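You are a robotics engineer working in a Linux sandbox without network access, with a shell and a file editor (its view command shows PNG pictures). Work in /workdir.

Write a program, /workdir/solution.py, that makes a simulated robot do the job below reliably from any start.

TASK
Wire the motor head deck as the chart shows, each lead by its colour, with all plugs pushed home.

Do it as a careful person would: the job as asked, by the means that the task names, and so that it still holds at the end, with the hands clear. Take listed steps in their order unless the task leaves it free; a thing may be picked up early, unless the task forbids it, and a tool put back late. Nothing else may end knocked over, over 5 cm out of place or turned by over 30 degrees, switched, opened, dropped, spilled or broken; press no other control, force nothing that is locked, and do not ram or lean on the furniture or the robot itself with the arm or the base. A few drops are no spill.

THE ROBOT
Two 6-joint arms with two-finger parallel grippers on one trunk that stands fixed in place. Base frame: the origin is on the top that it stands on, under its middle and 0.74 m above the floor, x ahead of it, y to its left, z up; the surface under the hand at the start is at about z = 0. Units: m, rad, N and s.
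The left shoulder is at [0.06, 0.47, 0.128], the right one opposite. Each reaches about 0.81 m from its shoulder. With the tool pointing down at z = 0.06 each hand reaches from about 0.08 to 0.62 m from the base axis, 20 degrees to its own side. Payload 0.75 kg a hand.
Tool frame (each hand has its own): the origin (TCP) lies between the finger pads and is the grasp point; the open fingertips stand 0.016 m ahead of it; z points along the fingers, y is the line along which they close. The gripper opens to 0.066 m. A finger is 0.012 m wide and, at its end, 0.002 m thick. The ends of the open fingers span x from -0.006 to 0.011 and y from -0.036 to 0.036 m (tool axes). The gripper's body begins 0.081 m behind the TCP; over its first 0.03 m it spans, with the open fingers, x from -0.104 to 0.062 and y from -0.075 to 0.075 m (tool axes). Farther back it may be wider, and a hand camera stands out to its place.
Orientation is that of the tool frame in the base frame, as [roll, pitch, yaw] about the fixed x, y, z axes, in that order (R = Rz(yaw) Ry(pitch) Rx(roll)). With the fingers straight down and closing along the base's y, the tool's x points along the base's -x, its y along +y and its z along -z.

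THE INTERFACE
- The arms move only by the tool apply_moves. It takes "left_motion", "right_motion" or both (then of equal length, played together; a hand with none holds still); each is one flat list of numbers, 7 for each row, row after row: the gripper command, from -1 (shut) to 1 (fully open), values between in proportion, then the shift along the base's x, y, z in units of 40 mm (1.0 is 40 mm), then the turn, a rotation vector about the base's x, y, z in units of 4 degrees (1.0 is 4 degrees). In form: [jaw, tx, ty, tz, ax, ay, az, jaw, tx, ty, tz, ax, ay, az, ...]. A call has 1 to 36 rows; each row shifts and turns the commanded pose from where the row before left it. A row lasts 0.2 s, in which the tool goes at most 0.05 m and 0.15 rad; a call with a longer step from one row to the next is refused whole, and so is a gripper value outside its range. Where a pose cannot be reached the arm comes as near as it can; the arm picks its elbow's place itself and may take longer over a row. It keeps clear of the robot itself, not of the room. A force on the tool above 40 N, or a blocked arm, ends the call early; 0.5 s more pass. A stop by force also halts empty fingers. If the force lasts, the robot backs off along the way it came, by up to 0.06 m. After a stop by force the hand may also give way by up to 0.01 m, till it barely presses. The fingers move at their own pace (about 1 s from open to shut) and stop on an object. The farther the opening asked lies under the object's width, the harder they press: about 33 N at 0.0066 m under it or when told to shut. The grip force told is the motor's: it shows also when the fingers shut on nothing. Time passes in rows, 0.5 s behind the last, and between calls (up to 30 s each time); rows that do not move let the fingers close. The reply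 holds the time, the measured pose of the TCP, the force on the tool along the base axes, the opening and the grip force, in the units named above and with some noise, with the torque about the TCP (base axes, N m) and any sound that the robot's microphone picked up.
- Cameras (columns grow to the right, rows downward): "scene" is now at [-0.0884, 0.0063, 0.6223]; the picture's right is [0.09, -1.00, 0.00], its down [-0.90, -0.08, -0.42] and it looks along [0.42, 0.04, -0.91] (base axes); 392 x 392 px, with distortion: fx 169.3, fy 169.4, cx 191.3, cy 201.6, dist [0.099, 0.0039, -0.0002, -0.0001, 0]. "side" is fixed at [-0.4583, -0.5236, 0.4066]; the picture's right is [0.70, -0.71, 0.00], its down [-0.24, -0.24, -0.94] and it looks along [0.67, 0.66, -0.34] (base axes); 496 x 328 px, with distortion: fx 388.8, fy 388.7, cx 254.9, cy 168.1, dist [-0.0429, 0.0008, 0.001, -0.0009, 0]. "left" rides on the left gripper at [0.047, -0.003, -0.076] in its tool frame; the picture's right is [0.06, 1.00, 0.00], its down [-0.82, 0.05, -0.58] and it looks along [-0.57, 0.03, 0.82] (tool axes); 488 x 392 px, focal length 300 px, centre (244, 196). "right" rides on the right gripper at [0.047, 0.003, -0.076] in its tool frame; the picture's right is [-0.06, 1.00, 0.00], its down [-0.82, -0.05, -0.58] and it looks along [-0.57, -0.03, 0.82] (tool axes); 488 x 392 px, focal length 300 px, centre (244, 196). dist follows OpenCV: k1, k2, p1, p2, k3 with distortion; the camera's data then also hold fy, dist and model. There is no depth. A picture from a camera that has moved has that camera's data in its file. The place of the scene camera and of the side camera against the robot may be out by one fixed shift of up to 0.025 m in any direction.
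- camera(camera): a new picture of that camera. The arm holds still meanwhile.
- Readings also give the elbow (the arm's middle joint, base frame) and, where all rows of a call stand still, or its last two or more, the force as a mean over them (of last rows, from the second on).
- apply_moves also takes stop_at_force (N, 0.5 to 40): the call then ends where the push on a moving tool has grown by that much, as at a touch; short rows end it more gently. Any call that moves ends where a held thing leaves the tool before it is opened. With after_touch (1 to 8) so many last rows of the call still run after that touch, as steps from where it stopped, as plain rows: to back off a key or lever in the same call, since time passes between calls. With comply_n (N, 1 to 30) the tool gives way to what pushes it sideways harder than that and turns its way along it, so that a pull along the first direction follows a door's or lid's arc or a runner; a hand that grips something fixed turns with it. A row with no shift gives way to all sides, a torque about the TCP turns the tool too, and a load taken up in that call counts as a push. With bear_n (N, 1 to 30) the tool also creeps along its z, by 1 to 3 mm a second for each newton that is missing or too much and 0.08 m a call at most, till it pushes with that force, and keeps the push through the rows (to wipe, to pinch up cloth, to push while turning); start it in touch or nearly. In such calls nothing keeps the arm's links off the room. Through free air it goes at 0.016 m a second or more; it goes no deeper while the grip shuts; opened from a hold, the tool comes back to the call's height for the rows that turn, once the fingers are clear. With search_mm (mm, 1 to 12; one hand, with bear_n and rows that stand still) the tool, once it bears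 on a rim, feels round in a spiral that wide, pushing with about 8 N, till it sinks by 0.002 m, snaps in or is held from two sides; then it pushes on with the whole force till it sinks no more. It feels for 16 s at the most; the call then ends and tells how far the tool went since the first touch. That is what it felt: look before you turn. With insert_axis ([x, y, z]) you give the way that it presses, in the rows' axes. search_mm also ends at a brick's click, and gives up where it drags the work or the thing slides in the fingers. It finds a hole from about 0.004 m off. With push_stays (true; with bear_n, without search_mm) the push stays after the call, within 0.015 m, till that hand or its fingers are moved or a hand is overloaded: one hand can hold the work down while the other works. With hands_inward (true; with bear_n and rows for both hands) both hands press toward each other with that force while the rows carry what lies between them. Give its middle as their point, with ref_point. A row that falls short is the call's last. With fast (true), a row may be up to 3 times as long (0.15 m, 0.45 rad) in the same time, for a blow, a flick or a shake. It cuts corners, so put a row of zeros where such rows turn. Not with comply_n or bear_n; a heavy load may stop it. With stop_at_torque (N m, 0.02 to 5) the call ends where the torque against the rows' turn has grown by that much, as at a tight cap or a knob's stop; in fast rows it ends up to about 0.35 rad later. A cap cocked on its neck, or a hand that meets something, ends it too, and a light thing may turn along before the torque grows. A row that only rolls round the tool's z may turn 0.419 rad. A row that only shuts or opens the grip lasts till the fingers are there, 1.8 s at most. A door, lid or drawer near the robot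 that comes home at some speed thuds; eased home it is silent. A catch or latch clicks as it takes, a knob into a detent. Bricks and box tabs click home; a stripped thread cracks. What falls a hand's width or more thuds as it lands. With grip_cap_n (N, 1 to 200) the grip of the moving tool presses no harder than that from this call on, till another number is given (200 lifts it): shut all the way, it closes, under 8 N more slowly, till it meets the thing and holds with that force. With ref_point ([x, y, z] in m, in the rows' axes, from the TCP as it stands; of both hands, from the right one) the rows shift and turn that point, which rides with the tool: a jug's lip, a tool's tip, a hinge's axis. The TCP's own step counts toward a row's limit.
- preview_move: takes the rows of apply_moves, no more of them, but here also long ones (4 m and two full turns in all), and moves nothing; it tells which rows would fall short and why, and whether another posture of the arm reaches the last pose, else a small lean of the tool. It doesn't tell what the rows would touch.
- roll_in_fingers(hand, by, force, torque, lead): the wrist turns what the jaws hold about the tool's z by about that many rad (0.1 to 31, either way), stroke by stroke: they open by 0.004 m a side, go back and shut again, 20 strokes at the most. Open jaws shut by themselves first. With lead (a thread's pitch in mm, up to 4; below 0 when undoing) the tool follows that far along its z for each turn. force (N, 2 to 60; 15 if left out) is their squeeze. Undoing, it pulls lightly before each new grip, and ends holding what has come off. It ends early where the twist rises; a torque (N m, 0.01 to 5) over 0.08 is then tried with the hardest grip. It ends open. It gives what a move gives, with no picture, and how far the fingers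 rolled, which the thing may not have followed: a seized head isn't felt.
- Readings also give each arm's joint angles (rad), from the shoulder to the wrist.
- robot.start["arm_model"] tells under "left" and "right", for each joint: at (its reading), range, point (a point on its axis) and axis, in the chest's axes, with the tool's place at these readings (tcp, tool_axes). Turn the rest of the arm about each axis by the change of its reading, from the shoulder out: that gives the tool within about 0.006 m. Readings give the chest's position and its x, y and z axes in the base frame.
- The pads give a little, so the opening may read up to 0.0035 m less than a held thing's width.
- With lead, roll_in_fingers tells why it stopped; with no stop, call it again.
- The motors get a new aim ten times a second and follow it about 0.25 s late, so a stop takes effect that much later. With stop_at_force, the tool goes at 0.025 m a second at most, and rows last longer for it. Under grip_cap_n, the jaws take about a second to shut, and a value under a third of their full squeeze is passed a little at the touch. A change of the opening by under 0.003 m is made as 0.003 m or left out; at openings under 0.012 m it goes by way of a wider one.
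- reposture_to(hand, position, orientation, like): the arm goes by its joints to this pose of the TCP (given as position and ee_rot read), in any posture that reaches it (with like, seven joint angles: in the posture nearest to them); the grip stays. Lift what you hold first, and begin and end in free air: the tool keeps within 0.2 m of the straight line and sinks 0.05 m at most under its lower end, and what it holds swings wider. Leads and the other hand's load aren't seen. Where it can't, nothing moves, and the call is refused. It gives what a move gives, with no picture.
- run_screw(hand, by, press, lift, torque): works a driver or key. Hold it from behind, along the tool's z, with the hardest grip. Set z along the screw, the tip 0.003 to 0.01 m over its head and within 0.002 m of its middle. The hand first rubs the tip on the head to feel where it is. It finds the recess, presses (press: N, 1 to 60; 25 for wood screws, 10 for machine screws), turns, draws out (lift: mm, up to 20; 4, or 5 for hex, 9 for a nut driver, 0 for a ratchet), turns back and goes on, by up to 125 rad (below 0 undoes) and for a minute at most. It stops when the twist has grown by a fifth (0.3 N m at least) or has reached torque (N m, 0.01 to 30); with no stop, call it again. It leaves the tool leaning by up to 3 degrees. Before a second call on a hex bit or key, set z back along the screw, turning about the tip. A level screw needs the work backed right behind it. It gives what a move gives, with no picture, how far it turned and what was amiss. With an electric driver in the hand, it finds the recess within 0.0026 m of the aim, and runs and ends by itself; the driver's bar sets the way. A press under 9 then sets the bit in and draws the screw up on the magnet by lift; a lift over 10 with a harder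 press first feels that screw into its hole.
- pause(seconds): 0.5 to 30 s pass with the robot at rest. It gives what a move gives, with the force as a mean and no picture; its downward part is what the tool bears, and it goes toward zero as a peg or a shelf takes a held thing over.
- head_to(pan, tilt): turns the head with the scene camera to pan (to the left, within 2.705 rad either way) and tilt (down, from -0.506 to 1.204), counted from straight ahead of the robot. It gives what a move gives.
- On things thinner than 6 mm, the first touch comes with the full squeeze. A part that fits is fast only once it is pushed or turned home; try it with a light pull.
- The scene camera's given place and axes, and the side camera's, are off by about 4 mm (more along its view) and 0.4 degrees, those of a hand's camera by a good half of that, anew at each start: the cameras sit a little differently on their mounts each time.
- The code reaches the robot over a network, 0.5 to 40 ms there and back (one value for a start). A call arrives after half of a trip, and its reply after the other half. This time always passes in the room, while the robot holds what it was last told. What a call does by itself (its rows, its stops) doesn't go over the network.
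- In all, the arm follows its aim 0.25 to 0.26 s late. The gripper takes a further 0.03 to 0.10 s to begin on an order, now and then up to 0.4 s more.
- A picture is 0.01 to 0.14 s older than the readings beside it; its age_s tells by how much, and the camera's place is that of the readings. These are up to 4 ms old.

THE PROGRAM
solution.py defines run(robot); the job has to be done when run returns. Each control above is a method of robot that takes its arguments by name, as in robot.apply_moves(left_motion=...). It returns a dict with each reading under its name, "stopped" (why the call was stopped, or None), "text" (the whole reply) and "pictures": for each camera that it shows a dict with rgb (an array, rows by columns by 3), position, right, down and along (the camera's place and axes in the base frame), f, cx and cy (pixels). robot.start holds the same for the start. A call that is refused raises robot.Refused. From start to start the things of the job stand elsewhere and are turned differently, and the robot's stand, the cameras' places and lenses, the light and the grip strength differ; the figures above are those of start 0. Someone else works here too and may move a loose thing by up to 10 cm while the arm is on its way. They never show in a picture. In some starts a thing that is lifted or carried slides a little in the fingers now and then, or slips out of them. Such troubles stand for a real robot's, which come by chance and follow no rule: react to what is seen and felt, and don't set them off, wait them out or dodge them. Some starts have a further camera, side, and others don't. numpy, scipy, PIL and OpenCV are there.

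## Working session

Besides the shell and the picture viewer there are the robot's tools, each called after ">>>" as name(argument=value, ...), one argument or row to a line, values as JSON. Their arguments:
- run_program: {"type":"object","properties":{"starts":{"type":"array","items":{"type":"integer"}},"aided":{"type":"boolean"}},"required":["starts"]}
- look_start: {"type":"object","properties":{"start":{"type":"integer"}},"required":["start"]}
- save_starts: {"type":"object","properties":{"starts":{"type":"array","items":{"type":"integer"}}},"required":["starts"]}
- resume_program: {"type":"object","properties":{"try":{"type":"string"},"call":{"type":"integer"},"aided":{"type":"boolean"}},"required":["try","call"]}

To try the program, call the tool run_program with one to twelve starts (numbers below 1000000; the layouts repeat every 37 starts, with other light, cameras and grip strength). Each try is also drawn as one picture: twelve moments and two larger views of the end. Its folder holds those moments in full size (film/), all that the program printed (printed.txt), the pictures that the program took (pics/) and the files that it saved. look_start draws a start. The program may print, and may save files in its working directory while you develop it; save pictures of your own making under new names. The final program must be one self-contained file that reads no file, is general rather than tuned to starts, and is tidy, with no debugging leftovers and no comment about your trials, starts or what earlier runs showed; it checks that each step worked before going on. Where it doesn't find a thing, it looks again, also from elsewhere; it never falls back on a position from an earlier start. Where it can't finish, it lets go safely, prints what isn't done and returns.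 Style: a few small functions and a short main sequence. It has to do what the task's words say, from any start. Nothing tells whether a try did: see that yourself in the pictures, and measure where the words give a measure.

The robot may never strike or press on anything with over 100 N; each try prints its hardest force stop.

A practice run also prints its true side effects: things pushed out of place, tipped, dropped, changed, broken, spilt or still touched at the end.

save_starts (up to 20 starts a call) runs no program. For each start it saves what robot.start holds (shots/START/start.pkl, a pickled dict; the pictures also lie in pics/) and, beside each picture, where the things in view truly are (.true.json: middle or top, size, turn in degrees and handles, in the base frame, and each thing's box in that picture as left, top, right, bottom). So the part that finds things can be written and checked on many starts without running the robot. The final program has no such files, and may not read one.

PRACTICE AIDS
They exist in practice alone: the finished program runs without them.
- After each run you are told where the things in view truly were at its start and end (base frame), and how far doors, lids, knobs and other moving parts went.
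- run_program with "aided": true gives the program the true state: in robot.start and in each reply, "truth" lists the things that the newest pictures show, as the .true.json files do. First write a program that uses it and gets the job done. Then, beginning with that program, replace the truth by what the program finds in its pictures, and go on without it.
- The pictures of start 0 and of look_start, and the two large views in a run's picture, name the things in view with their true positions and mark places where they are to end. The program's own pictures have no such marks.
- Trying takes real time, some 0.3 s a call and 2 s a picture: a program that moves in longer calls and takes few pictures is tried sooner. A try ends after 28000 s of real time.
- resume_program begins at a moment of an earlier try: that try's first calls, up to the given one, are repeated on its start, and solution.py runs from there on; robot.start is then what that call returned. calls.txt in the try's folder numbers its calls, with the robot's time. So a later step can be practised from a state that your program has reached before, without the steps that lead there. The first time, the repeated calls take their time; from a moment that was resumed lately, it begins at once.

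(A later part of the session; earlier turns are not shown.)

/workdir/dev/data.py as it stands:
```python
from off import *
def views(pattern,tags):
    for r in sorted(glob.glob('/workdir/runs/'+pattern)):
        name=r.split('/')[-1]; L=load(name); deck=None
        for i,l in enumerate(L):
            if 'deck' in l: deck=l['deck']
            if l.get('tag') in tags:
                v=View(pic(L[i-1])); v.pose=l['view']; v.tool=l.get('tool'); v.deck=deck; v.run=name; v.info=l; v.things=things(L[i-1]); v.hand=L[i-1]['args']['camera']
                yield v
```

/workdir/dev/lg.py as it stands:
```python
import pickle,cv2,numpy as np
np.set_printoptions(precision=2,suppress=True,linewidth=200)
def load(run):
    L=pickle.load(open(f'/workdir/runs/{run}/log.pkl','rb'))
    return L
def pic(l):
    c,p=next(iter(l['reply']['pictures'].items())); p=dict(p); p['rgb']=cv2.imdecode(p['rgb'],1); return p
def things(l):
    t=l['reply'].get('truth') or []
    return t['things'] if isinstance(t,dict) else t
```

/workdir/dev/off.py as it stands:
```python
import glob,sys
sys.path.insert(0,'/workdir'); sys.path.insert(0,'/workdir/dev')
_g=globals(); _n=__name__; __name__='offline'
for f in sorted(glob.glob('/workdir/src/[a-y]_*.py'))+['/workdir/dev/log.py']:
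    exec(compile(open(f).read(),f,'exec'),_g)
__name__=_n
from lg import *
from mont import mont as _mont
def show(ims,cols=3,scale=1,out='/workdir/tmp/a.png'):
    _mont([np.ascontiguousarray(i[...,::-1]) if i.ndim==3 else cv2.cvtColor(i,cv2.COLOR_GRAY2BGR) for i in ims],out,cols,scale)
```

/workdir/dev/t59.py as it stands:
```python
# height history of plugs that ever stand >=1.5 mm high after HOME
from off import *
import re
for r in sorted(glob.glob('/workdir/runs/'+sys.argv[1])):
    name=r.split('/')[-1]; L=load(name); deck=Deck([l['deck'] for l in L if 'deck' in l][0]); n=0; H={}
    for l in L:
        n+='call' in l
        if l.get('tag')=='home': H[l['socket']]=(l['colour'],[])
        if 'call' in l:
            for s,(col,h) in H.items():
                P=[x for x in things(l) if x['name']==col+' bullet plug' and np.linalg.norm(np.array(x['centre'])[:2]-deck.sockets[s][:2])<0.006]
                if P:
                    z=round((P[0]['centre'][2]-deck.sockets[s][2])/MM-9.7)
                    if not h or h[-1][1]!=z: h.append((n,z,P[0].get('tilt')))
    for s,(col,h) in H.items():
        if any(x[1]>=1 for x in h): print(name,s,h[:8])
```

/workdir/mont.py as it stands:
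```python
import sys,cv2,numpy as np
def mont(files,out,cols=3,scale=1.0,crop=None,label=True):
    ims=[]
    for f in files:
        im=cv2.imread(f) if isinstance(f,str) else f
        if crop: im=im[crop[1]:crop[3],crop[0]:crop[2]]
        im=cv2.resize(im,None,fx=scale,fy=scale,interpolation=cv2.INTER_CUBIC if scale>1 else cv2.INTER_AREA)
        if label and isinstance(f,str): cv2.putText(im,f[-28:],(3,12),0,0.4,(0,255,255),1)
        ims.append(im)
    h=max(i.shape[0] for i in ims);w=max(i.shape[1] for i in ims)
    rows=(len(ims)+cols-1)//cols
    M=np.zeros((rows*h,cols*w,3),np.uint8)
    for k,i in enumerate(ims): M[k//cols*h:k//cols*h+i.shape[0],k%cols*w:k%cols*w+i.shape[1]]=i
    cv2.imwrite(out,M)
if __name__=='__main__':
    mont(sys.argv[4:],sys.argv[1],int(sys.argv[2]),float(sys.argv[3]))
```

>>> run_program(
  starts=[13,14,15,16,17,18,19,20],
  aided=true,
)

```text
start 13: the program ran to its end; ended at 793 s after 712 calls; force stops 0; side effects: none; picture: runs/029_start13/film.png
truly, at the start (base frame, m): brown lead middle [0.41, 0.181, 0.002]; brown bullet plug middle [0.311, 0.181, 0.006], turned -81.0 degrees; brown bullet plug middle [0.336, 0.151, 0.006], turned -81.0 degrees; black lead middle [0.191, -0.189, 0.002]; black bullet plug middle [0.101, -0.146, 0.006], turned -91.0 degrees; black bullet plug middle [0.12, -0.18, 0.006], turned -91.0 degrees; blue lead middle [0.262, 0.139, 0.002]; blue bullet plug middle [0.157, 0.17, 0.006], turned -98.0 degrees; blue bullet plug middle [0.172, 0.134, 0.006], turned -98.0 degrees; green lead middle [0.254, 0.245, 0.002]; green bullet plug middle [0.161, 0.278, 0.006], turned -100.0 degrees; green bullet plug middle [0.175, 0.241, 0.006], turned -100.0 degrees; red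 lead middle [0.204, -0.289, 0.002]; red bullet plug middle [0.097, -0.31, 0.006], turned -71.0 degrees; red bullet plug middle [0.127, -0.336, 0.006], turned -71.0 degrees; white lead middle [0.382, -0.428, 0.002]
truly, at the end (base frame, m): brown lead middle [0.238, 0.005, 0.088]; brown bullet plug middle [0.248, 0.054, 0.05], turned -104.0 degrees; brown bullet plug middle [0.188, -0.033, 0.054], turned -10.0 degrees; black lead middle [0.219, -0.063, 0.074]; black bullet plug middle [0.188, -0.067, 0.054], turned -26.0 degrees; black bullet plug middle [0.258, -0.105, 0.05], turned -57.0 degrees; blue lead middle [0.245, -0.041, 0.056]; blue bullet plug middle [0.258, -0.139, 0.051], turned 163.0 degrees; blue bullet plug middle [0.248, 0.022, 0.05], turned 145.0 degrees; green lead middle [0.305, 0.047, 0.086]; green bullet plug middle [0.248, -0.01, 0.05], turned -153.0 degrees; green bullet plug middle [0.32, 0.038, 0.064], turned -108.0 degrees; red lead middle [0.289, -0.014, 0.073]; red bullet plug middle [0.304, -0.105, 0.05], turned -72.0 degrees; red bullet plug middle [0.32, 0.006, 0.064], turned 92.0 degrees; white lead middle [0.322, -0.039, 0.085]
The brown lead needs another try: the plug does not sit in the fingers as needed.
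Done: every plug has snapped home as the chart shows.
wall 1493 cpu 47

start 14: the program ran to its end; ended at 671 s after 589 calls; force stops 0; side effects: none; picture: runs/029_start14/film.png
truly, at the start (base frame, m): brown lead middle [0.316, 0.273, 0.002]; brown bullet plug middle [0.224, 0.237, 0.006], turned -60.0 degrees; brown bullet plug middle [0.258, 0.218, 0.006], turned -60.0 degrees; black lead middle [0.15, -0.146, 0.005]; black bullet plug middle [0.065, -0.094, 0.006], turned -96.0 degrees; black bullet plug middle [0.082, -0.129, 0.006], turned -96.0 degrees; blue lead middle [0.218, 0.279, 0.002]; blue bullet plug middle [0.118, 0.299, 0.006], turned -108.0 degrees; blue bullet plug middle [0.127, 0.26, 0.006], turned -108.0 degrees; green lead middle [0.282, 0.492, 0.002]; green bullet plug middle [0.188, 0.459, 0.006], turned -62.0 degrees; green bullet plug middle [0.222, 0.439, 0.006], turned -62.0 degrees; red lead middle [0.266, -0.116, 0.002]; red bullet plug middle [0.155, -0.112, 0.006], turned -72.0 degrees; red bullet plug middle [0.184, -0.139, 0.006], turned -72.0 degrees; white lead middle [0.207, -0.325, 0.002]
truly, at the end (base frame, m): brown lead middle [0.24, 0.083, 0.058]; brown bullet plug middle [0.188, 0.067, 0.054], turned -154.0 degrees; brown bullet plug middle [0.248, 0.154, 0.05], turned -149.0 degrees; black lead middle [0.228, 0.012, 0.058]; black bullet plug middle [0.188, 0.033, 0.054], turned -13.0 degrees; black bullet plug middle [0.258, -0.005, 0.05], turned -82.0 degrees; blue lead middle [0.262, 0.013, 0.066]; blue bullet plug middle [0.258, -0.039, 0.05], turned -107.0 degrees; blue bullet plug middle [0.248, 0.122, 0.05], turned -101.0 degrees; green lead middle [0.31, 0.091, 0.12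]; green bullet plug middle [0.248, 0.09, 0.05], turned -161.0 degrees; green bullet plug middle [0.32, 0.138, 0.064], turned -112.0 degrees; red lead middle [0.323, 0.053, 0.069]; red bullet plug middle [0.32, 0.106, 0.064], turned -135.0 degrees; red bullet plug middle [0.304, -0.005, 0.05], turned -57.0 degrees; white lead middle [0.332, 0.058, 0.089]
Done: every plug has snapped home as the chart shows.
wall 1247 cpu 43

start 15: the program ran to its end; ended at 817 s after 676 calls; force stops 8, the hardest at 53 N; side effects: none; picture: runs/029_start15/film.png
truly, at the start (base frame, m): brown lead middle [0.195, 0.218, 0.002]; brown bullet plug middle [0.097, 0.207, 0.006], turned -75.0 degrees; brown bullet plug middle [0.125, 0.18, 0.006], turned -75.0 degrees; black lead middle [0.231, -0.196, 0.002]; black bullet plug middle [0.132, -0.185, 0.006], turned -88.0 degrees; black bullet plug middle [0.154, -0.218, 0.006], turned -88.0 degrees; blue lead middle [0.083, 0.235, 0.002]; blue bullet plug middle [-0.012, 0.186, 0.006], turned -62.0 degrees; blue bullet plug middle [0.022, 0.165, 0.006], turned -62.0 degrees; green lead middle [0.25, 0.376, 0.002]; green bullet plug middle [0.151, 0.379, 0.006], turned -83.0 degrees; green bullet plug middle [0.175, 0.348, 0.006], turned -83.0 degrees; red lead middle [0.14, -0.263, 0.002]; red bullet plug middle [0.032, -0.278, 0.006], turned -74.0 degrees; red bullet plug middle [0.061, -0.305, 0.006], turned -74.0 degrees; white lead middle [0.284, -0.462, 0.002]
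truly, at the end (base frame, m): brown lead middle [0.129, 0.052, 0.071]; brown bullet plug middle [0.088, 0.017, 0.054], turned -87.0 degrees; black lead middle [0.11, -0.024, 0.075]; black bullet plug middle [0.088, -0.017, 0.054], turned 19.0 degrees; black bullet plug middle [0.158, -0.055, 0.05], turned -83.0 degrees; blue lead middle [0.164, 0.013, 0.057]; blue bullet plug middle [0.148, 0.072, 0.052], turned -98.0 degrees; blue bullet plug middle [0.158, -0.089, 0.05], turned -31.0 degrees; green lead middle [0.216, 0.045, 0.087]; green bullet plug middle [0.148, 0.04, 0.05], turned -153.0 degrees; green bullet plug middle [0.22, 0.088, 0.066], turned -108.0 degrees; red lead middle [0.216, 0.041, 0.075]; red bullet plug middle [0.22, 0.056, 0.064], turned 93.0 degrees; red bullet plug middle [0.204, -0.055, 0.05], turned -58.0 degrees; white lead middle [0.234, 0.01, 0.065]; white bullet plug middle [0.22, 0.024, 0.066], turned -23.0 degrees
The black lead needs another try: the right arm was stopped on its way.
The black lead needs another try: the right arm was stopped on its way.
The black lead needs another try: the right arm was stopped on its way.
The black lead needs another try: the right arm was stopped on its way.
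The black lead needs another try: the right arm was stopped on its way.
The black lead needs another try: the right arm was stopped on its way.
The black lead needs another try: the right arm was stopped on its way.
The white lead needs another try: the fingers did not get it alone.
The white lead needs another try: the hand could not get over it.
The white lead needs another try: the fingers did not get it alone.
The black lead needs another try: the right arm was stopped on its way.
Done: every plug has snapped home as the chart shows.
wall 1581 cpu 52

start 16: the program ran to its end; ended at 762 s after 681 calls; force stops 0; side effects: none; picture: runs/029_start16/film.png
truly, at the start (base frame, m): brown lead middle [0.402, 0.33, 0.002]; brown bullet plug middle [0.305, 0.348, 0.006], turned -91.0 degrees; brown bullet plug middle [0.324, 0.313, 0.006], turned -91.0 degrees; black lead middle [0.334, -0.132, 0.002]; black bullet plug middle [0.236, -0.117, 0.006], turned -89.0 degrees; black bullet plug middle [0.257, -0.151, 0.006], turned -89.0 degrees; blue lead middle [0.305, 0.44, 0.002]; blue bullet plug middle [0.204, 0.403, 0.006], turned -62.0 degrees; blue bullet plug middle [0.236, 0.381, 0.006], turned -62.0 degrees; green lead middle [0.408, 0.51, 0.002]; green bullet plug middle [0.31, 0.5, 0.006], turned -75.0 degrees; green bullet plug middle [0.338, 0.471, 0.006], turned -73.0 degrees; red lead middle [0.224, -0.07, 0.002]; red bullet plug middle [0.116, -0.052, 0.006], turned -91.0 degrees; red bullet plug middle [0.135, -0.086, 0.006], turned -91.0 degrees; white lead middle [0.284, -0.331, 0.002]
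truly, at the end (base frame, m): brown lead middle [0.258, 0.13, 0.072]; brown bullet plug middle [0.298, 0.204, 0.05], turned -96.0 degrees; brown bullet plug middle [0.238, 0.117, 0.054], turned 28.0 degrees; black lead middle [0.291, 0.101, 0.066]; black bullet plug middle [0.238, 0.083, 0.054], turned -106.0 degrees; black bullet plug middle [0.308, 0.045, 0.05], turned 35.0 degrees; blue lead middle [0.301, 0.076, 0.052]; blue bullet plug middle [0.308, 0.011, 0.052], turned 117.0 degrees; blue bullet plug middle [0.298, 0.172, 0.05], turned -101.0 degrees; green lead middle [0.346, 0.178, 0.08]; green bullet plug middle [0.37, 0.188, 0.064], turned -110.0 degrees; green bullet plug middle [0.298, 0.14, 0.052], turned 31.0 degrees; red lead middle [0.369, 0.108, 0.061]; red bullet plug middle [0.37, 0.156, 0.064], turned -146.0 degrees; red bullet plug middle [0.354, 0.045, 0.05], turned -58.0 degrees; white lead middle [0.389, 0.105, 0.082]
Done: every plug has snapped home as the chart shows.
wall 1503 cpu 43

start 17: the program ran to its end; ended at 817 s after 763 calls; force stops 0; side effects: none; picture: runs/029_start17/film.png
truly, at the start (base frame, m): brown lead middle [0.338, 0.226, 0.002]; brown bullet plug middle [0.253, 0.261, 0.006], turned -119.0 degrees; brown bullet plug middle [0.254, 0.222, 0.006], turned -119.0 degrees; black lead middle [0.318, -0.157, 0.002]; black bullet plug middle [0.229, -0.114, 0.006], turned -106.0 degrees; black bullet plug middle [0.238, -0.152, 0.006], turned -106.0 degrees; blue lead middle [0.434, 0.386, 0.002]; blue bullet plug middle [0.327, 0.364, 0.006], turned -70.0 degrees; blue bullet plug middle [0.358, 0.339, 0.006], turned -70.0 degrees; green lead middle [0.24, 0.269, 0.002]; green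 bullet plug middle [0.158, 0.325, 0.006], turned -115.0 degrees; green bullet plug middle [0.162, 0.285, 0.006], turned -115.0 degrees; red lead middle [0.271, -0.209, 0.002]; red bullet plug middle [0.172, -0.162, 0.006], turned -107.0 degrees; red bullet plug middle [0.181, -0.201, 0.006], turned -107.0 degrees; white lead middle [0.277, -0.339, 0.002]
truly, at the end (base frame, m): brown lead middle [0.223, 0.101, 0.065]; brown bullet plug middle [0.248, 0.154, 0.05], turned -145.0 degrees; brown bullet plug middle [0.188, 0.067, 0.054], turned 29.0 degrees; black lead middle [0.242, 0.039, 0.06]; black bullet plug middle [0.188, 0.033, 0.054], turned -13.0 degrees; black bullet plug middle [0.258, -0.005, 0.05], turned 17.0 degrees; blue lead middle [0.254, 0.034, 0.071]; blue bullet plug middle [0.258, -0.039, 0.05], turned -159.0 degrees; blue bullet plug middle [0.248, 0.122, 0.052], turned -101.0 degrees; green lead middle [0.309, 0.141, 0.079]; green bullet plug middle [0.248, 0.09, 0.051], turned 162.0 degrees; green bullet plug middle [0.32, 0.138, 0.064], turned -110.0 degrees; red lead middle [0.305, 0.094, 0.073]; red bullet plug middle [0.304, -0.005, 0.05], turned -69.0 degrees; red bullet plug middle [0.32, 0.106, 0.064], turned -4.0 degrees; white lead middle [0.323, 0.061, 0.084]
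The blue lead needs another try: the plug does not sit in the fingers as needed.
The white lead needs another try: the plug was not made out in the fingers.
Done: every plug has snapped home as the chart shows.
wall 1575 cpu 46

start 18: the program ran to its end; ended at 681 s after 573 calls; force stops 0; side effects: none; picture: runs/029_start18/film.png
truly, at the start (base frame, m): brown lead middle [0.306, 0.13, 0.002]; brown bullet plug middle [0.21, 0.154, 0.006], turned -95.0 degrees; brown bullet plug middle [0.227, 0.119, 0.006], turned -95.0 degrees; black lead middle [0.364, -0.206, 0.009]; black bullet plug middle [0.273, -0.238, 0.006], turned -66.0 degrees; black bullet plug middle [0.305, -0.261, 0.006], turned -66.0 degrees; blue lead middle [0.212, 0.218, 0.002]; blue bullet plug middle [0.103, 0.225, 0.006], turned -85.0 degrees; blue bullet plug middle [0.126, 0.193, 0.006], turned -85.0 degrees; green lead middle [0.342, 0.29, 0.002]; green bullet plug middle [0.251, 0.329, 0.006], turned -104.0 degrees; green bullet plug middle [0.262, 0.291, 0.006], turned -104.0 degrees; red lead middle [0.297, -0.272, 0.002]; red bullet plug middle [0.195, -0.31, 0.006], turned -61.0 degrees; red bullet plug middle [0.229, -0.331, 0.006], turned -61.0 degrees; white lead middle [0.38, -0.439, 0.002]
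truly, at the end (base frame, m): brown lead middle [0.208, -0.008, 0.061]; brown bullet plug middle [0.248, 0.054, 0.05], turned 147.0 degrees; brown bullet plug middle [0.188, -0.033, 0.054], turned -65.0 degrees; black lead middle [0.227, -0.103, 0.061]; black bullet plug middle [0.258, -0.105, 0.05], turned 33.0 degrees; black bullet plug middle [0.188, -0.067, 0.054], turned -16.0 degrees; blue lead middle [0.261, -0.032, 0.06]; blue bullet plug middle [0.248, 0.022, 0.05], turned -97.0 degrees; blue bullet plug middle [0.258, -0.139, 0.05], turned -123.0 degrees; green lead middle [0.28, -0.013, 0.109]; green bullet plug middle [0.32, 0.038, 0.064], turned -118.0 degrees; green bullet plug middle [0.248, -0.01, 0.05], turned 72.0 degrees; red lead middle [0.34, -0.016, 0.065]; red bullet plug middle [0.304, -0.105, 0.05], turned -53.0 degrees; red bullet plug middle [0.32, 0.006, 0.064], turned -87.0 degrees; white lead middle [0.327, -0.04, 0.082]
Done: every plug has snapped home as the chart shows.
wall 1315 cpu 43

start 19: the program ran to its end; ended at 808 s after 733 calls; force stops 0; side effects: none; picture: runs/029_start19/film.png
truly, at the start (base frame, m): brown lead middle [0.468, 0.209, 0.002]; brown bullet plug middle [0.369, 0.2, 0.006], turned -75.0 degrees; brown bullet plug middle [0.397, 0.172, 0.006], turned -75.0 degrees; black lead middle [0.21, -0.123, 0.011]; black bullet plug middle [0.118, -0.145, 0.006], turned -74.0 degrees; black bullet plug middle [0.147, -0.173, 0.006], turned -74.0 degrees; blue lead middle [0.28, 0.239, 0.002]; blue bullet plug middle [0.188, 0.298, 0.006], turned -114.0 degrees; blue bullet plug middle [0.192, 0.259, 0.006], turned -114.0 degrees; green lead middle [0.385, 0.34, 0.002]; green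 bullet plug middle [0.291, 0.371, 0.006], turned -99.0 degrees; green bullet plug middle [0.305, 0.335, 0.006], turned -99.0 degrees; red lead middle [0.4, -0.258, 0.002]; red bullet plug middle [0.292, -0.275, 0.006], turned -73.0 degrees; red bullet plug middle [0.322, -0.301, 0.006], turned -73.0 degrees; white lead middle [0.458, -0.374, 0.002]
truly, at the end (base frame, m): brown lead middle [0.244, 0.046, 0.074]; brown bullet plug middle [0.298, 0.104, 0.05], turned -86.0 degrees; brown bullet plug middle [0.238, 0.017, 0.054], turned 17.0 degrees; black lead middle [0.247, -0.029, 0.062]; black bullet plug middle [0.308, -0.055, 0.05], turned 32.0 degrees; black bullet plug middle [0.238, -0.017, 0.056], turned 160.0 degrees; blue lead middle [0.321, -0.036, 0.06]; blue bullet plug middle [0.308, -0.09, 0.05], turned 155.0 degrees; blue bullet plug middle [0.298, 0.072, 0.05], turned -98.0 degrees; green lead middle [0.364, 0.036, 0.086]; green bullet plug middle [0.298, 0.04, 0.05], turned -153.0 degrees; green bullet plug middle [0.37, 0.088, 0.064], turned -109.0 degrees; red lead middle [0.348, 0.035, 0.058]; red bullet plug middle [0.354, -0.055, 0.05], turned -64.0 degrees; red bullet plug middle [0.37, 0.056, 0.064], turned -35.0 degrees; white lead middle [0.385, 0.005, 0.083]
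Done: every plug has snapped home as the chart shows.
wall 1549 cpu 45

start 20: the program ran to its end; ended at 703 s after 621 calls; force stops 0; side effects: none; picture: runs/029_start20/film.png
truly, at the start (base frame, m): brown lead middle [0.265, 0.213, 0.002]; brown bullet plug middle [0.178, 0.225, 0.006], turned -110.0 degrees; brown bullet plug middle [0.186, 0.186, 0.006], turned -109.0 degrees; black lead middle [0.377, -0.173, 0.002]; black bullet plug middle [0.278, -0.176, 0.006], turned -79.0 degrees; black bullet plug middle [0.304, -0.206, 0.006], turned -79.0 degrees; blue lead middle [0.231, 0.315, 0.002]; blue bullet plug middle [0.13, 0.357, 0.006], turned -104.0 degrees; blue bullet plug middle [0.141, 0.319, 0.006], turned -104.0 degrees; green lead middle [0.376, 0.446, 0.002]; green bullet plug middle [0.282, 0.413, 0.006], turned -61.0 degrees; green bullet plug middle [0.316, 0.393, 0.006], turned -61.0 degrees; red lead middle [0.238, -0.215, 0.002]; red bullet plug middle [0.133, -0.183, 0.006], turned -91.0 degrees; red bullet plug middle [0.152, -0.217, 0.006], turned -91.0 degrees; white lead middle [0.403, -0.352, 0.002]
truly, at the end (base frame, m): brown lead middle [0.207, 0.116, 0.072]; brown bullet plug middle [0.248, 0.154, 0.05], turned -88.0 degrees; brown bullet plug middle [0.188, 0.067, 0.054], turned -150.0 degrees; black lead middle [0.209, -0.006, 0.063]; black bullet plug middle [0.257, -0.005, 0.05], turned -40.0 degrees; black bullet plug middle [0.188, 0.033, 0.054], turned -12.0 degrees; blue lead middle [0.261, 0.013, 0.063]; blue bullet plug middle [0.258, -0.039, 0.05], turned 162.0 degrees; blue bullet plug middle [0.248, 0.122, 0.05], turned -104.0 degrees; green lead middle [0.302, 0.073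, 0.082]; green bullet plug middle [0.248, 0.09, 0.05], turned -158.0 degrees; green bullet plug middle [0.32, 0.138, 0.064], turned -111.0 degrees; red lead middle [0.348, 0.056, 0.073]; red bullet plug middle [0.32, 0.106, 0.064], turned -54.0 degrees; red bullet plug middle [0.304, -0.005, 0.05], turned -67.0 degrees; white lead middle [0.305, 0.059, 0.079]
Done: every plug has snapped home as the chart shows.
wall 1328 cpu 41
```

```bash
cd /workdir; cp -r src src_v5; for r in runs/029_*; do echo == $r; grep -e TROUBLE -e FAILED -e '!' -e unplug -e chart $r/notes.txt | grep -v "\[('heard', 'snap')\]$" | cut -c1-170 | head -30; done
```

```text
== runs/029_start13
  64.3 #39 chart {'brown': [], 'black': ['SWITCH OUT', 'BOARD L'], 'blue': ['BOARD N'], 'green': [], 'red': ['BOARD A'], 'white': ['MOTOR B', 'BOARD B']}
  67.1 #41 chart {'brown': ['MAINS L', 'SWITCH IN'], 'black': ['SWITCH OUT', 'BOARD L'], 'blue': ['MAINS N', 'BOARD N'], 'green': ['MAINS E', 'MOTOR E'], 'red': ['MOTOR A
 220.7 #167 TROUBLE the plug does not sit in the fingers as needed
 527.2 #461 FAILED (array([315.,   5.,  78.]), -48.0, 1)
== runs/029_start14
  62.3 #40 chart {'brown': [], 'black': ['BOARD L'], 'blue': ['BOARD N'], 'green': [], 'red': ['BOARD A'], 'white': ['BOARD B']}
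  65.1 #42 chart {'brown': ['MAINS L', 'SWITCH IN'], 'black': ['SWITCH OUT', 'BOARD L'], 'blue': ['MAINS N', 'BOARD N'], 'green': ['MAINS E', 'MOTOR E'], 'red': ['MOTOR A
== runs/029_start15
  59.9 #38 chart {'brown': ['MAINS L', 'SWITCH IN'], 'black': [], 'blue': ['MAINS N'], 'green': ['MAINS E', 'MOTOR E'], 'red': ['MOTOR A'], 'white': ['MOTOR B']}
  62.5 #40 chart {'brown': ['MAINS L', 'SWITCH IN'], 'black': ['SWITCH OUT', 'BOARD L'], 'blue': ['MAINS N', 'BOARD N'], 'green': ['MAINS E', 'MOTOR E'], 'red': ['MOTOR A
 205.2 #149    ! stopped in row 8 (right hand): the force on the tool passed its limit at 41 N (the readings are from after the []
 205.2 #149 TROUBLE the right arm was stopped on its way
 206.3 #150    ! stopped in row 2 (right hand): the force on the tool passed its limit at 53 N (the readings are from after the []
 206.3 #150 TROUBLE the right arm was stopped on its way
 207.4 #151    ! stopped in row 1 (right hand): the force on the tool passed its limit at 49 N (the readings are from after the []
 207.4 #151 TROUBLE the right arm was stopped on its way
 208.4 #152    ! stopped in row 1 (right hand): the force on the tool passed its limit at 47 N (the readings are from after the []
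 208.4 #152 TROUBLE the right arm was stopped on its way
 209.5 #153    ! stopped in row 1 (right hand): the force on the tool passed its limit at 44 N (the readings are from after the []
 209.5 #153 TROUBLE the right arm was stopped on its way
 210.7 #154    ! stopped in row 1 (right hand): the force on the tool passed its limit at 42 N (the readings are from after the []
 210.7 #154 TROUBLE the right arm was stopped on its way
 211.8 #155    ! stopped in row 1 (right hand): the force on the tool passed its limit at 42 N (the readings are from after the []
 211.8 #155 TROUBLE the right arm was stopped on its way
 505.2 #418 TROUBLE the fingers did not get it alone
 517.2 #426 TROUBLE the hand could not get over it
 541.2 #442 TROUBLE the fingers did not get it alone
 677.9 #565    ! stopped in row 3 (right hand): the force on the tool passed its limit at 51 N (the readings are from after the []
 679.2 #566 TROUBLE the right arm was stopped on its way
== runs/029_start16
  62.9 #40 chart {'brown': ['MAINS L', 'SWITCH IN'], 'black': ['SWITCH OUT', 'BOARD L'], 'blue': ['MAINS N', 'BOARD N'], 'green': ['MAINS E', 'MOTOR E'], 'red': ['MOTOR A
== runs/029_start17
  62.3 #40 chart {'brown': [], 'black': ['SWITCH OUT', 'BOARD L'], 'blue': ['BOARD N'], 'green': [], 'red': ['BOARD A'], 'white': ['BOARD B']}
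  65.0 #42 chart {'brown': ['MAINS L', 'SWITCH IN'], 'black': ['SWITCH OUT', 'BOARD L'], 'blue': ['MAINS N', 'BOARD N'], 'green': ['MAINS E', 'MOTOR E'], 'red': ['MOTOR A
 513.4 #467 TROUBLE the plug does not sit in the fingers as needed
 710.2 #659 FAILED None
 729.2 #673 TROUBLE the plug was not made out in the fingers
== runs/029_start18
  64.3 #39 chart {'brown': ['MAINS L', 'SWITCH IN'], 'black': [], 'blue': ['MAINS N'], 'green': ['MAINS E', 'MOTOR E'], 'red': ['MOTOR A'], 'white': ['MOTOR B']}
  66.8 #41 chart {'brown': ['MAINS L', 'SWITCH IN'], 'black': ['SWITCH OUT', 'BOARD L'], 'blue': ['MAINS N', 'BOARD N'], 'green': ['MAINS E', 'MOTOR E'], 'red': ['MOTOR A
== runs/029_start19
  62.0 #40 chart {'brown': ['MAINS L', 'SWITCH IN'], 'black': ['SWITCH OUT', 'BOARD L'], 'blue': ['MAINS N', 'BOARD N'], 'green': ['MAINS E', 'MOTOR E'], 'red': ['MOTOR A
 226.0 #201 FAILED (array([238.,  17.,  68.]), -20.0, 12)
 716.1 #655 FAILED None
== runs/029_start20
  62.2 #40 chart {'brown': ['MAINS L', 'SWITCH IN'], 'black': ['SWITCH OUT', 'BOARD L'], 'blue': ['MAINS N', 'BOARD N'], 'green': ['MAINS E', 'MOTOR E'], 'red': ['MOTOR A
```

```bash
cd /workdir/dev; python3 t59.py '029_*'; python3 t56.py '029_*' | grep -e FAIL -e ' [12]/[-0-9.]*:[0-9]*\*\?$' -e '15 r MOTOR B' | cut -c1-150
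```

```text
029_start13 BOARD N [(151, 1, 1)]
029_start15 MAINS N [(197, 2, 2)]
029_start15 MOTOR E [(360, 1, 2), (385, 2, 2)]
029_start16 BOARD N [(480, 2, 1)]
029_start16 MAINS E [(558, 2, 2)]
029_start19 SWITCH OUT [(330, 2, 1)]
13 l BOARD N    HOME 7/4.2:14 7/3.3:19 5/0.4:23 1/-6.5:30*
13 r MOTOR A    FAIL 
15 l MAINS N    HOME 3/2.3:16 2/1.3:22 1/0.1:27* 1/-5.3:26
15 l MOTOR E    HOME 2/2.0:16 1/0.9:23* 1/0.4:26
15 r MOTOR B    HOME nan/3.4:16 nan/1.5:21 nan/-7.4:21*
16 l BOARD N    HOME 6/3.8:17 4/2.0:20 1/-0.4:24* 1/-1.7:27
16 l MAINS E    HOME 4/2.9:18 2/0.3:21 2/0.1:22 2/-0.2:24* 2/-1.0:29
17 l MAINS E    HOME 9/7.6:25 9/7.3:30 1/-7.1:34*
17 l MAINS N    HOME 4/4.2:18 2/1.8:26 2/1.5:27 2/-4.1:27* 2/-4.4:26
17 r MOTOR B    FAIL nan/6.7:14 nan/4.8:17 nan/0.3:20 nan/-6.5:29
19 l SWITCH IN  FAIL 
19 r SWITCH OUT HOME 2/1.1:15 1/-0.3:21* 1/-0.2:25
19 r BOARD B    FAIL nan/7.1:24 nan/6.3:27 nan/5.5:33 nan/4.9:36
```

```bash
cd /workdir; sed -n '/#12[0-9] /,/#156 /p' runs/029_start15/notes.txt | cut -c1-260 | head -30; grep -n -A3 -B12 '#565 ' runs/029_start15/notes.txt | cut -c1-240 | head -40
```

```text
 175.6 #124 swing 121 [ 1.65  0.92 -1.3 ] [ 0.  -0.9 -1.3]
 178.5 #129 held 6.0 slant 22 slid [-2.34  0.5   1.55] true slant 21 dz -0.5
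 178.5 #129 route -90
 185.3 #132 over SWITCH IN 0.96 [0.  1.4] (array([87., 17., 79.]), -87.0, 2)
 189.9 #138 probe YES [-0.87 -0.66 -0.46] [-0.61 -0.54 -3.81] [ 0.74 -1.14  6.6 ] [-0.93 -0.47 -6.07] [0.31 0.18 9.8 ] (array([87., 17., 60.]), -87.0, 2)
 190.6 #139 push [-0. -0. -8.] [-0.68  0.64 -8.2 ] [ 0.1  1.9 19. ]
 191.3 #140    !  [('heard', 'snap')]
 191.3 #140 push [  0.05   0.95 -15.  ] [ -0.73   0.67 -12.36] [ 1.7 -1.5 25.7]
 192.0 #141 push [  0.9   0.2 -22. ] [ -0.59   0.66 -12.46] [ 0.4 -0.2 30.2]
 192.7 #143 HOME (array([88., 17., 54.]), -87.0, 1)
 205.2 #149    ! stopped in row 8 (right hand): the force on the tool passed its limit at 41 N (the readings are from after the []
 205.2 #149 TROUBLE the right arm was stopped on its way
 206.3 #150    ! stopped in row 2 (right hand): the force on the tool passed its limit at 53 N (the readings are from after the []
 206.3 #150 TROUBLE the right arm was stopped on its way
 207.4 #151    ! stopped in row 1 (right hand): the force on the tool passed its limit at 49 N (the readings are from after the []
 207.4 #151 TROUBLE the right arm was stopped on its way
 208.4 #152    ! stopped in row 1 (right hand): the force on the tool passed its limit at 47 N (the readings are from after the []
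 208.4 #152 TROUBLE the right arm was stopped on its way
 209.5 #153    ! stopped in row 1 (right hand): the force on the tool passed its limit at 44 N (the readings are from after the []
 209.5 #153 TROUBLE the right arm was stopped on its way
 210.7 #154    ! stopped in row 1 (right hand): the force on the tool passed its limit at 42 N (the readings are from after the []
 210.7 #154 TROUBLE the right arm was stopped on its way
 211.8 #155    ! stopped in row 1 (right hand): the force on the tool passed its limit at 42 N (the readings are from after the []
 211.8 #155 TROUBLE the right arm was stopped on its way
 216.3 #158 lane [121. 100.  93.] [-96.36 206.64]
 216.3 #158 ===== blue MAINS N misses 0
 216.3 #158 survey blue []
 218.1 #160 survey blue [(0.94, [-198.0, 189.0], -152, 0.0), (0.94, [-164.0, 168.0], -152, 0.0)]
 220.0 #164 blue hover 0.96 [ 0.23 -0.44] -152
 222.3 #167 down [-1.13  1.99  0.07] lean 30
217- 628.5 #518 push [ -0.45  -0.45 -15.  ] [  0.42   0.99 -12.52] [-0.2  1.  20.9]
218- 629.2 #519    !  [('heard', 'snap')]
219- 629.2 #519 push [ -0.55   0.05 -22.  ] [ -0.41   0.32 -21.36] [ 1.1 -0.6 20.7]
220- 629.9 #521 HOME None
221- 639.5 #528 check [0.64 0.41 0.51 0.53 0.53 0.54 0.56 0.52 0.54 0.54 0.9  0.54]
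222- 641.0 #530 check [0.62 0.42 0.49 0.45 0.63 0.56 0.51 0.96 0.49 0.41 0.95 0.56]
223- 646.7 #533 check [0.55 0.5  0.51 0.6  0.67 0.52 0.68 0.96 0.62 0.38 0.7  0.49]
224- 648.0 #535 check [0.72 0.51 0.48 0.5  0.58 0.36 0.51 0.94 0.69 0.36 0.7  0.41]
225- 672.0 #560 {'black': [-20.0, -206.0]}
226- 676.5 #562 lane [-121. -114. -128.] [ -96.36 -206.64]
227- 676.5 #562 ===== black BOARD L misses 7
228- 676.5 #562 survey black [(0.92, [-48.0, -213.0], -163, 0.0), (0.91, [-66.0, -182.0], -161, 0.0)]
229: 677.9 #565    ! stopped in row 3 (right hand): the force on the tool passed its limit at 51 N (the readings are from after the []
230- 679.2 #566 TROUBLE the right arm was stopped on its way
231- 679.9 #568 lane [-121. -114. -128.] [ -96.36 -206.64]
232- 679.9 #568 ===== black BOARD L misses 8
```

```bash
cd /workdir/dev; cat > t66.py <<'E'
# 'over' and 'home' pictures for given run:socket pairs
from data import *
ims=[]
for a in sys.argv[1:]:
    r,s=a.split(':'); s=s.replace('_',' ')
    V=[v for v in views(r,['over','home','failed']) if v.info['socket']==s]
    for v in V[-2:]:
        im=cv2.resize(v.rgb[0:200,144:344],None,fx=1.6,fy=1.6,interpolation=cv2.INTER_CUBIC)
        cv2.putText(im,'%s %s %s'%(r[9:],s,v.info['tag']),(2,im.shape[0]-6),0,0.6,(255,0,255),2); ims.append(im)
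show(ims,6,1)
E
python3 t66.py 029_start13:BOARD_N 029_start15:MAINS_N 029_start15:MOTOR_E 029_start15:MOTOR_B 029_start16:BOARD_N 029_start16:MAINS_E 029_start17:MAINS_E 029_start17:MAINS_N 029_start19:SWITCH_OUT
```

```text
(no output)
```

View /workdir/tmp/a.png

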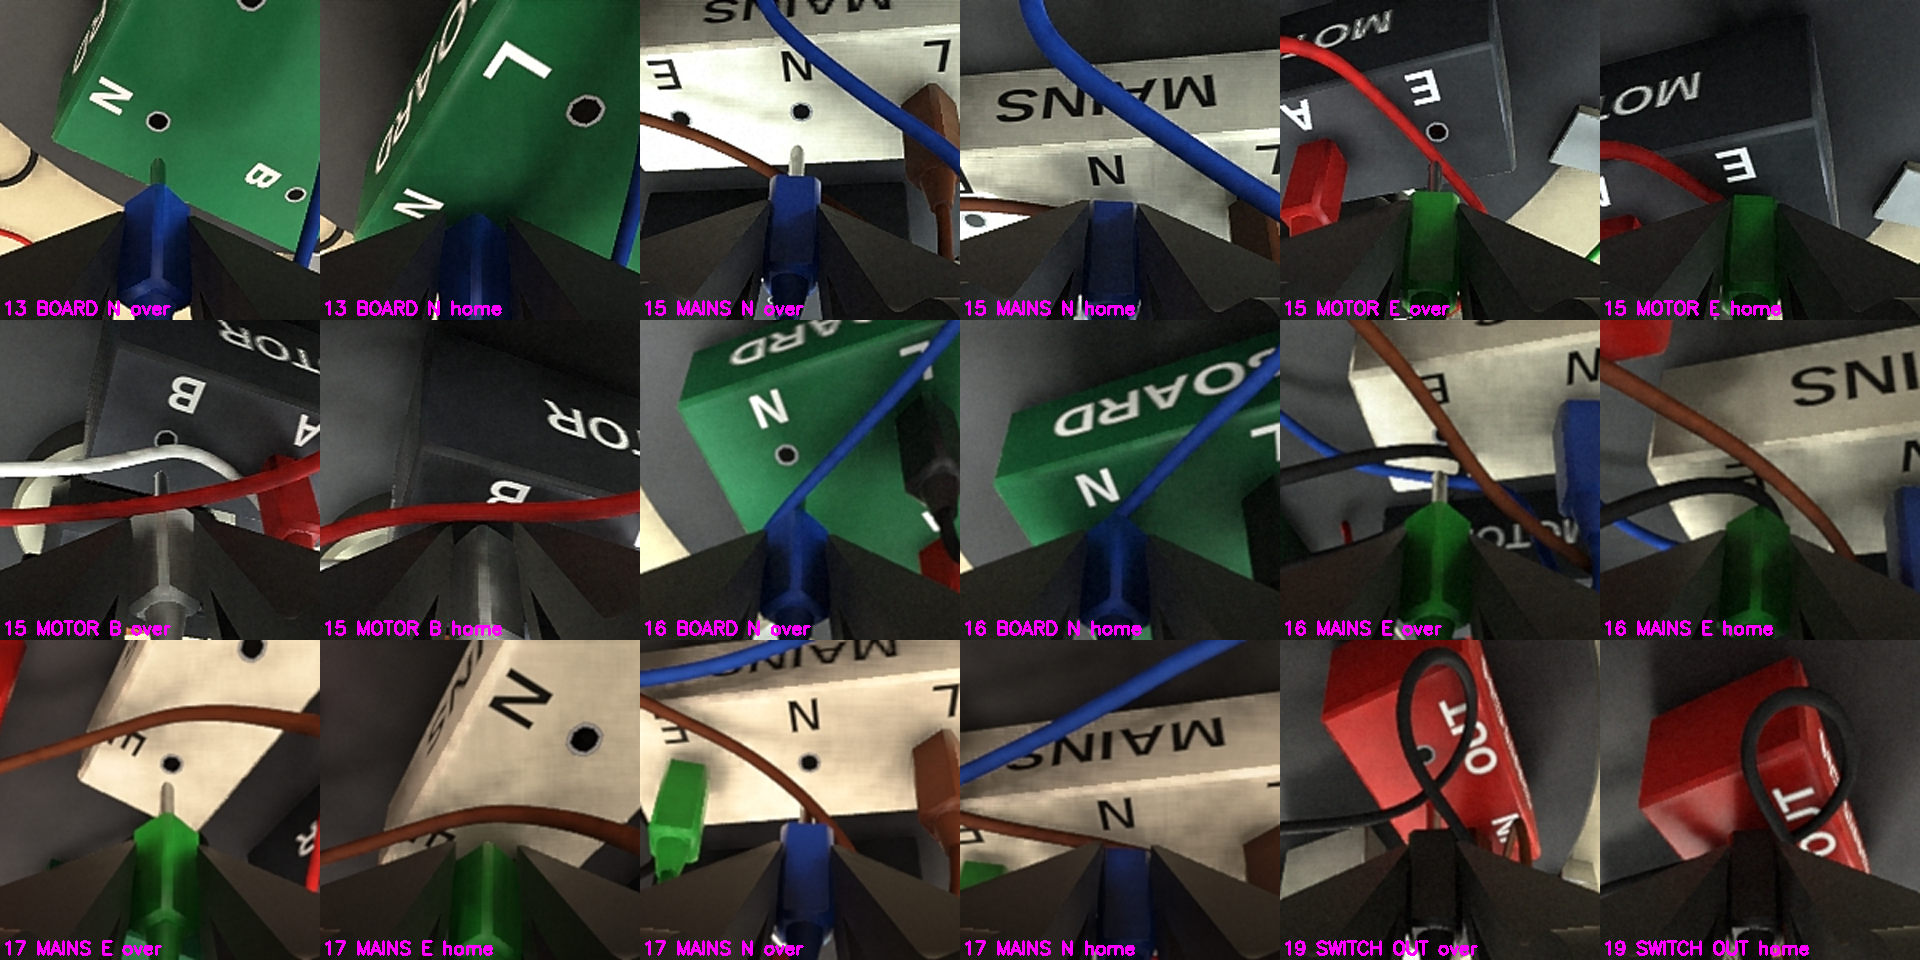

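```bash
cd /workdir/dev; cat > t67.py <<'E'
from off import *
L=load(sys.argv[1]); calls=[l for l in L if 'call' in l]
for n in range(int(sys.argv[2]),int(sys.argv[3])+1):
    l=calls[n-1]; r=l['reply']; a={k:v for k,v in l['args'].items() if 'motion' not in k}
    for h in('left','right'):
        if h+'_motion' in l['args'] and l['call']=='apply_moves':
            m=np.array(l['args'][h+'_motion']).reshape(-1,7)
            print(n,h,len(m),'jaw %.2f'%m[0,0],'shift',m[:,1:4].sum(0)*40,'pos',np.array(r[h+'_position'])*1000,'rot',np.array(r[h+'_ee_rot']),'F',r[h+'_ft_force'],'T',r[h+'_torque'],'q',np.delete(r[h+'_joint angles'],2),a)
            if r['stopped']: print('    ',r['stopped'][:400])
    if l['call']!='apply_moves': print(n,l['call'],a, r.get('text','')[:200] if l['call']=='preview_move' else '')
E
python3 t67.py 029_start15 143 156; python3 t67.py 029_start15 560 568
```

```text
143 camera {'camera': 'left'} 
144 left 1 jaw -0.39 shift [0. 0. 0.] pos [90.3 16.7 71.1] rot [3.13 0.42 0.06] F [0.8, -1.0, 0.3] T [0.07, -0.04, 0.02] q [ 1.33  0.45  1.52  0.43  1.26 -1.9 ] {}
145 left 4 jaw -0.39 shift [ 19.62  -0.17 112.85] pos [106.3  18.2 165. ] rot [-3.14  0.42  0.07] F [-1.2, -0.4, -0.9] T [-0.04, 0.05, -0.01] q [ 1.29  0.38  1.31  0.41  1.54 -1.81] {}
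146 left 1 jaw -0.24 shift [0. 0. 0.] pos [106.2  18.1 165.5] rot [-3.14  0.42  0.07] F [0.4, -1.1, -0.3] T [-0.01, -0.01, -0.05] q [ 1.29  0.38  1.31  0.41  1.55 -1.81] {}
147 left 1 jaw -0.24 shift [-0.3   0.58 15.79] pos [106.6  18.1 181.2] rot [-3.14  0.42  0.07] F [0.3, 0.3, -1.2] T [-0.04, -0.02, -0.04] q [ 1.29  0.38  1.26  0.41  1.59 -1.79] {}
148 left 26 jaw -0.24 shift [109.02 343.84  44.74] pos [217.5 358.5 242.7] rot [-3.13  0.01  2.35] F [0.5, -0.9, 1.2] T [-0.01, 0.0, 0.0] q [ 0.6  -0.56  2.03  0.02  1.66 -0.2 ] {}
149 right 8 jaw 1.00 shift [-235.29  150.22    1.32] pos [ 193.8 -223.1  218.5] rot [ 3.05 -0.38 -3.13] F [1.1, 0.5, 0.3] T [0.08, -0.11, -0.05] q [ 0.84 -0.16  1.83  0.34  1.66  0.84] {}
     stopped in row 8 (right hand): the force on the tool passed its limit at 41 N (the readings are from after the stop); the commanded pose is now the measured one
150 right 2 jaw 1.00 shift [-29.1   11.65 -28.44] pos [ 185.3 -216.8  219.2] rot [ 3.05 -0.38 -3.13] F [1.0, -0.2, 0.6] T [0.04, -0.01, -0.07] q [ 0.87 -0.16  1.83  0.35  1.65  0.87] {}
     stopped in row 2 (right hand): the force on the tool passed its limit at 53 N (the readings are from after the stop); the commanded pose is now the measured one
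151 right 1 jaw 1.00 shift [-20.7    5.47 -29.13] pos [ 183.  -215.3  219.3] rot [ 3.05 -0.38 -3.13] F [0.7, 0.5, -0.5] T [-0.01, -0.04, -0.09] q [ 0.88 -0.16  1.83  0.35  1.65  0.88] {}
     stopped in row 1 (right hand): the force on the tool passed its limit at 49 N (the readings are from after the stop); the commanded pose is now the measured one
152 right 1 jaw 1.00 shift [-19.02   3.   -28.92] pos [ 181.8 -214.4  219.7] rot [ 3.05 -0.38 -3.12] F [1.0, 1.4, 1.8] T [-0.01, 0.0, -0.03] q [ 0.88 -0.16  1.83  0.35  1.65  0.88] {}
     stopped in row 1 (right hand): the force on the tool passed its limit at 47 N (the readings are from after the stop); the commanded pose is now the measured one
153 right 1 jaw 1.00 shift [-17.8    2.11 -29.31] pos [ 181.1 -214.2  220. ] rot [ 3.04 -0.39 -3.12] F [1.6, 0.8, 0.8] T [0.0, 0.04, 0.02] q [ 0.88 -0.16  1.83  0.36  1.65  0.88] {}
     stopped in row 1 (right hand): the force on the tool passed its limit at 44 N (the readings are from after the stop); the commanded pose is now the measured one
154 right 1 jaw 1.00 shift [-16.85   2.02 -29.74] pos [ 180.9 -214.1  220. ] rot [ 3.04 -0.39 -3.12] F [0.8, 1.0, 0.7] T [-0.01, -0.02, -0.02] q [ 0.88 -0.16  1.83  0.36  1.65  0.88] {}
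     stopped in row 1 (right hand): the force on the tool passed its limit at 42 N (the readings are from after the stop); the commanded pose is now the measured one
155 right 1 jaw 1.00 shift [-16.87   1.84 -29.63] pos [ 178.5 -213.8  220.6] rot [ 3.05 -0.39 -3.11] F [0.9, 0.7, 1.4] T [-0.01, -0.03, -0.03] q [ 0.89 -0.16  1.83  0.36  1.66  0.88] {}
     stopped in row 1 (right hand): the force on the tool passed its limit at 42 N (the readings are from after the stop); the commanded pose is now the measured one
156 right 9 jaw 1.00 shift [  38.47 -151.07   15.81] pos [ 217.  -363.1  237. ] rot [ 3.13 -0.01 -2.38] F [1.4, 0.9, 1.1] T [-0.01, 0.0, -0.02] q [ 0.59 -0.55  2.05  0.01  1.66 -0.18] {}
560 camera {'camera': 'right'} 
561 right 8 jaw 1.00 shift [-236.2   145.39   -0.79] pos [ 172.1 -212.4  215.6] rot [ 3.05 -0.4  -3.08] F [-3.1, -6.0, 28.3] T [0.89, -2.87, -0.73] q [ 0.91 -0.16  1.84  0.36  1.65  0.85] {}
562 camera {'camera': 'right'} 
563 preview_move {} every row is in reach
564 preview_move {} every row is in reach
565 right 5 jaw 1.00 shift [ -40.85   32.14 -133.39] pos [ 164.2 -201.5  211. ] rot [ 3.03 -0.37 -3.01] F [2.3, 1.8, 0.8] T [0.08, 0.01, 0.01] q [ 0.96 -0.15  1.84  0.35  1.62  0.83] {}
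     stopped in row 3 (right hand): the force on the tool passed its limit at 51 N (the readings are from after the stop); the commanded pose is now the measured one
566 right 1 jaw -0.24 shift [0. 0. 0.] pos [ 163.8 -202.   211.2] rot [ 3.03 -0.38 -3.01] F [1.5, 0.8, 0.2] T [0.04, 0.02, -0.04] q [ 0.96 -0.15  1.84  0.35  1.62  0.83] {}
567 right 1 jaw 1.00 shift [  2.4  -11.95 -20.74] pos [ 166.8 -213.   196.5] rot [ 3.11 -0.46 -3.09] F [0.3, -0.3, 0.2] T [0.07, -0.06, -0.01] q [ 0.92 -0.11  1.87  0.37  1.66  0.85] {}
568 camera {'camera': 'right'} 
```

View /workdir/runs/029_start15/film.png

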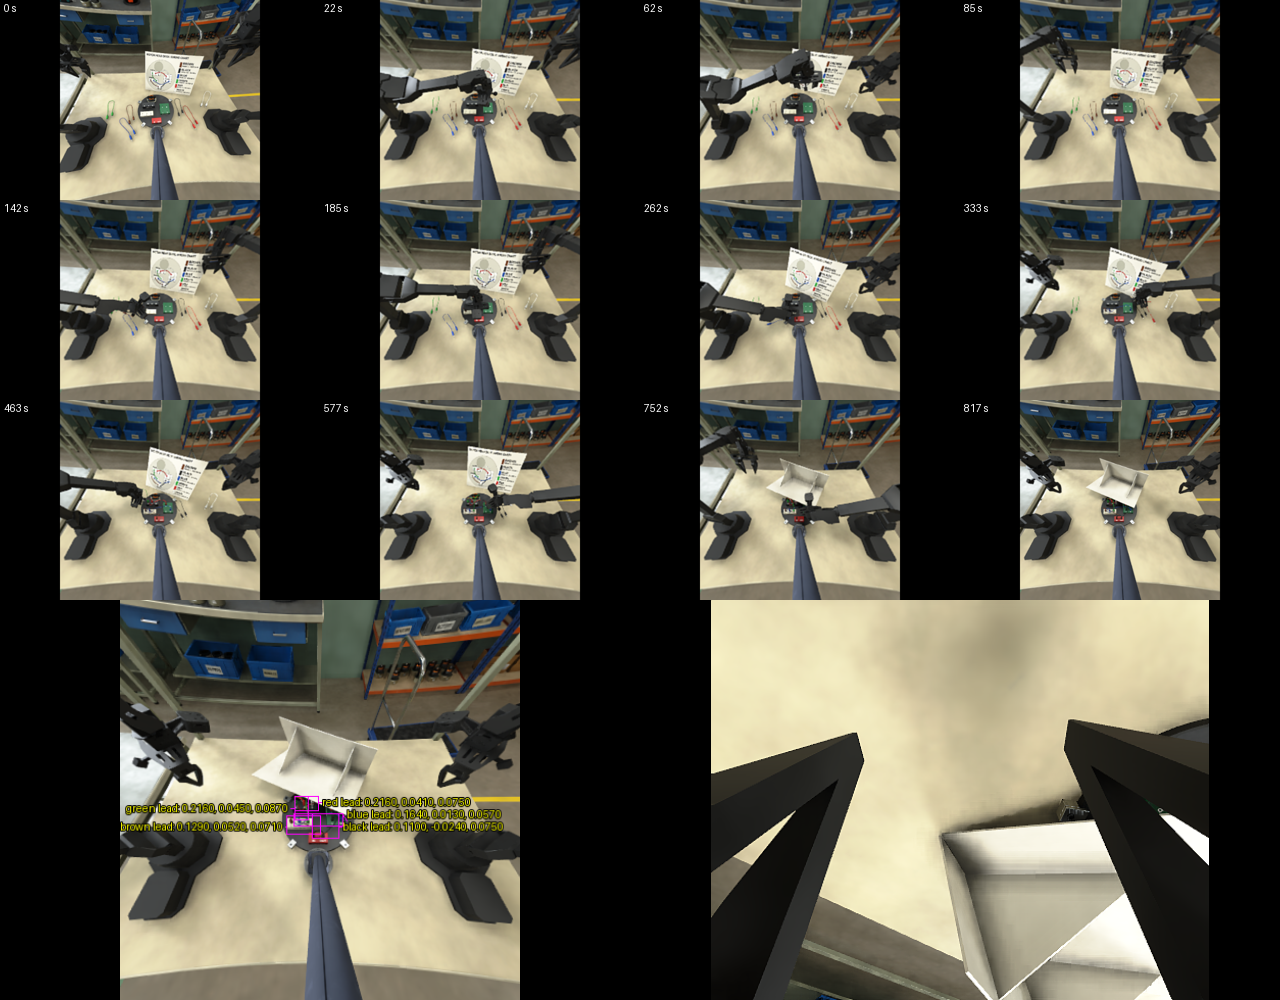

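```bash
cd /workdir/dev; ls ../runs/029_start15/film; cat > t68.py <<'E'
from off import *
import glob
L=load('029_start15'); calls=[l for l in L if 'call' in l]
ims=[cv2.imread(f)[...,::-1] for f in sorted(glob.glob('/workdir/runs/029_start15/film/*.png'))]
print([i.shape for i in ims])
ims=[cv2.resize(i[60:270,90:330],(480,420),interpolation=cv2.INTER_CUBIC) for i in ims[:12]]
show(ims,4,1)
E
python3 t68.py
```

```text
00_0s.png
01_22s.png
02_62s.png
03_85s.png
04_142s.png
05_185s.png
06_262s.png
07_333s.png
08_463s.png
09_577s.png
10_752s.png
11_817s.png
[(400, 640, 3), (400, 640, 3), (400, 640, 3), (400, 640, 3), (400, 640, 3), (400, 640, 3), (400, 640, 3), (400, 640, 3), (400, 640, 3), (400, 640, 3), (400, 640, 3), (400, 640, 3)]
```

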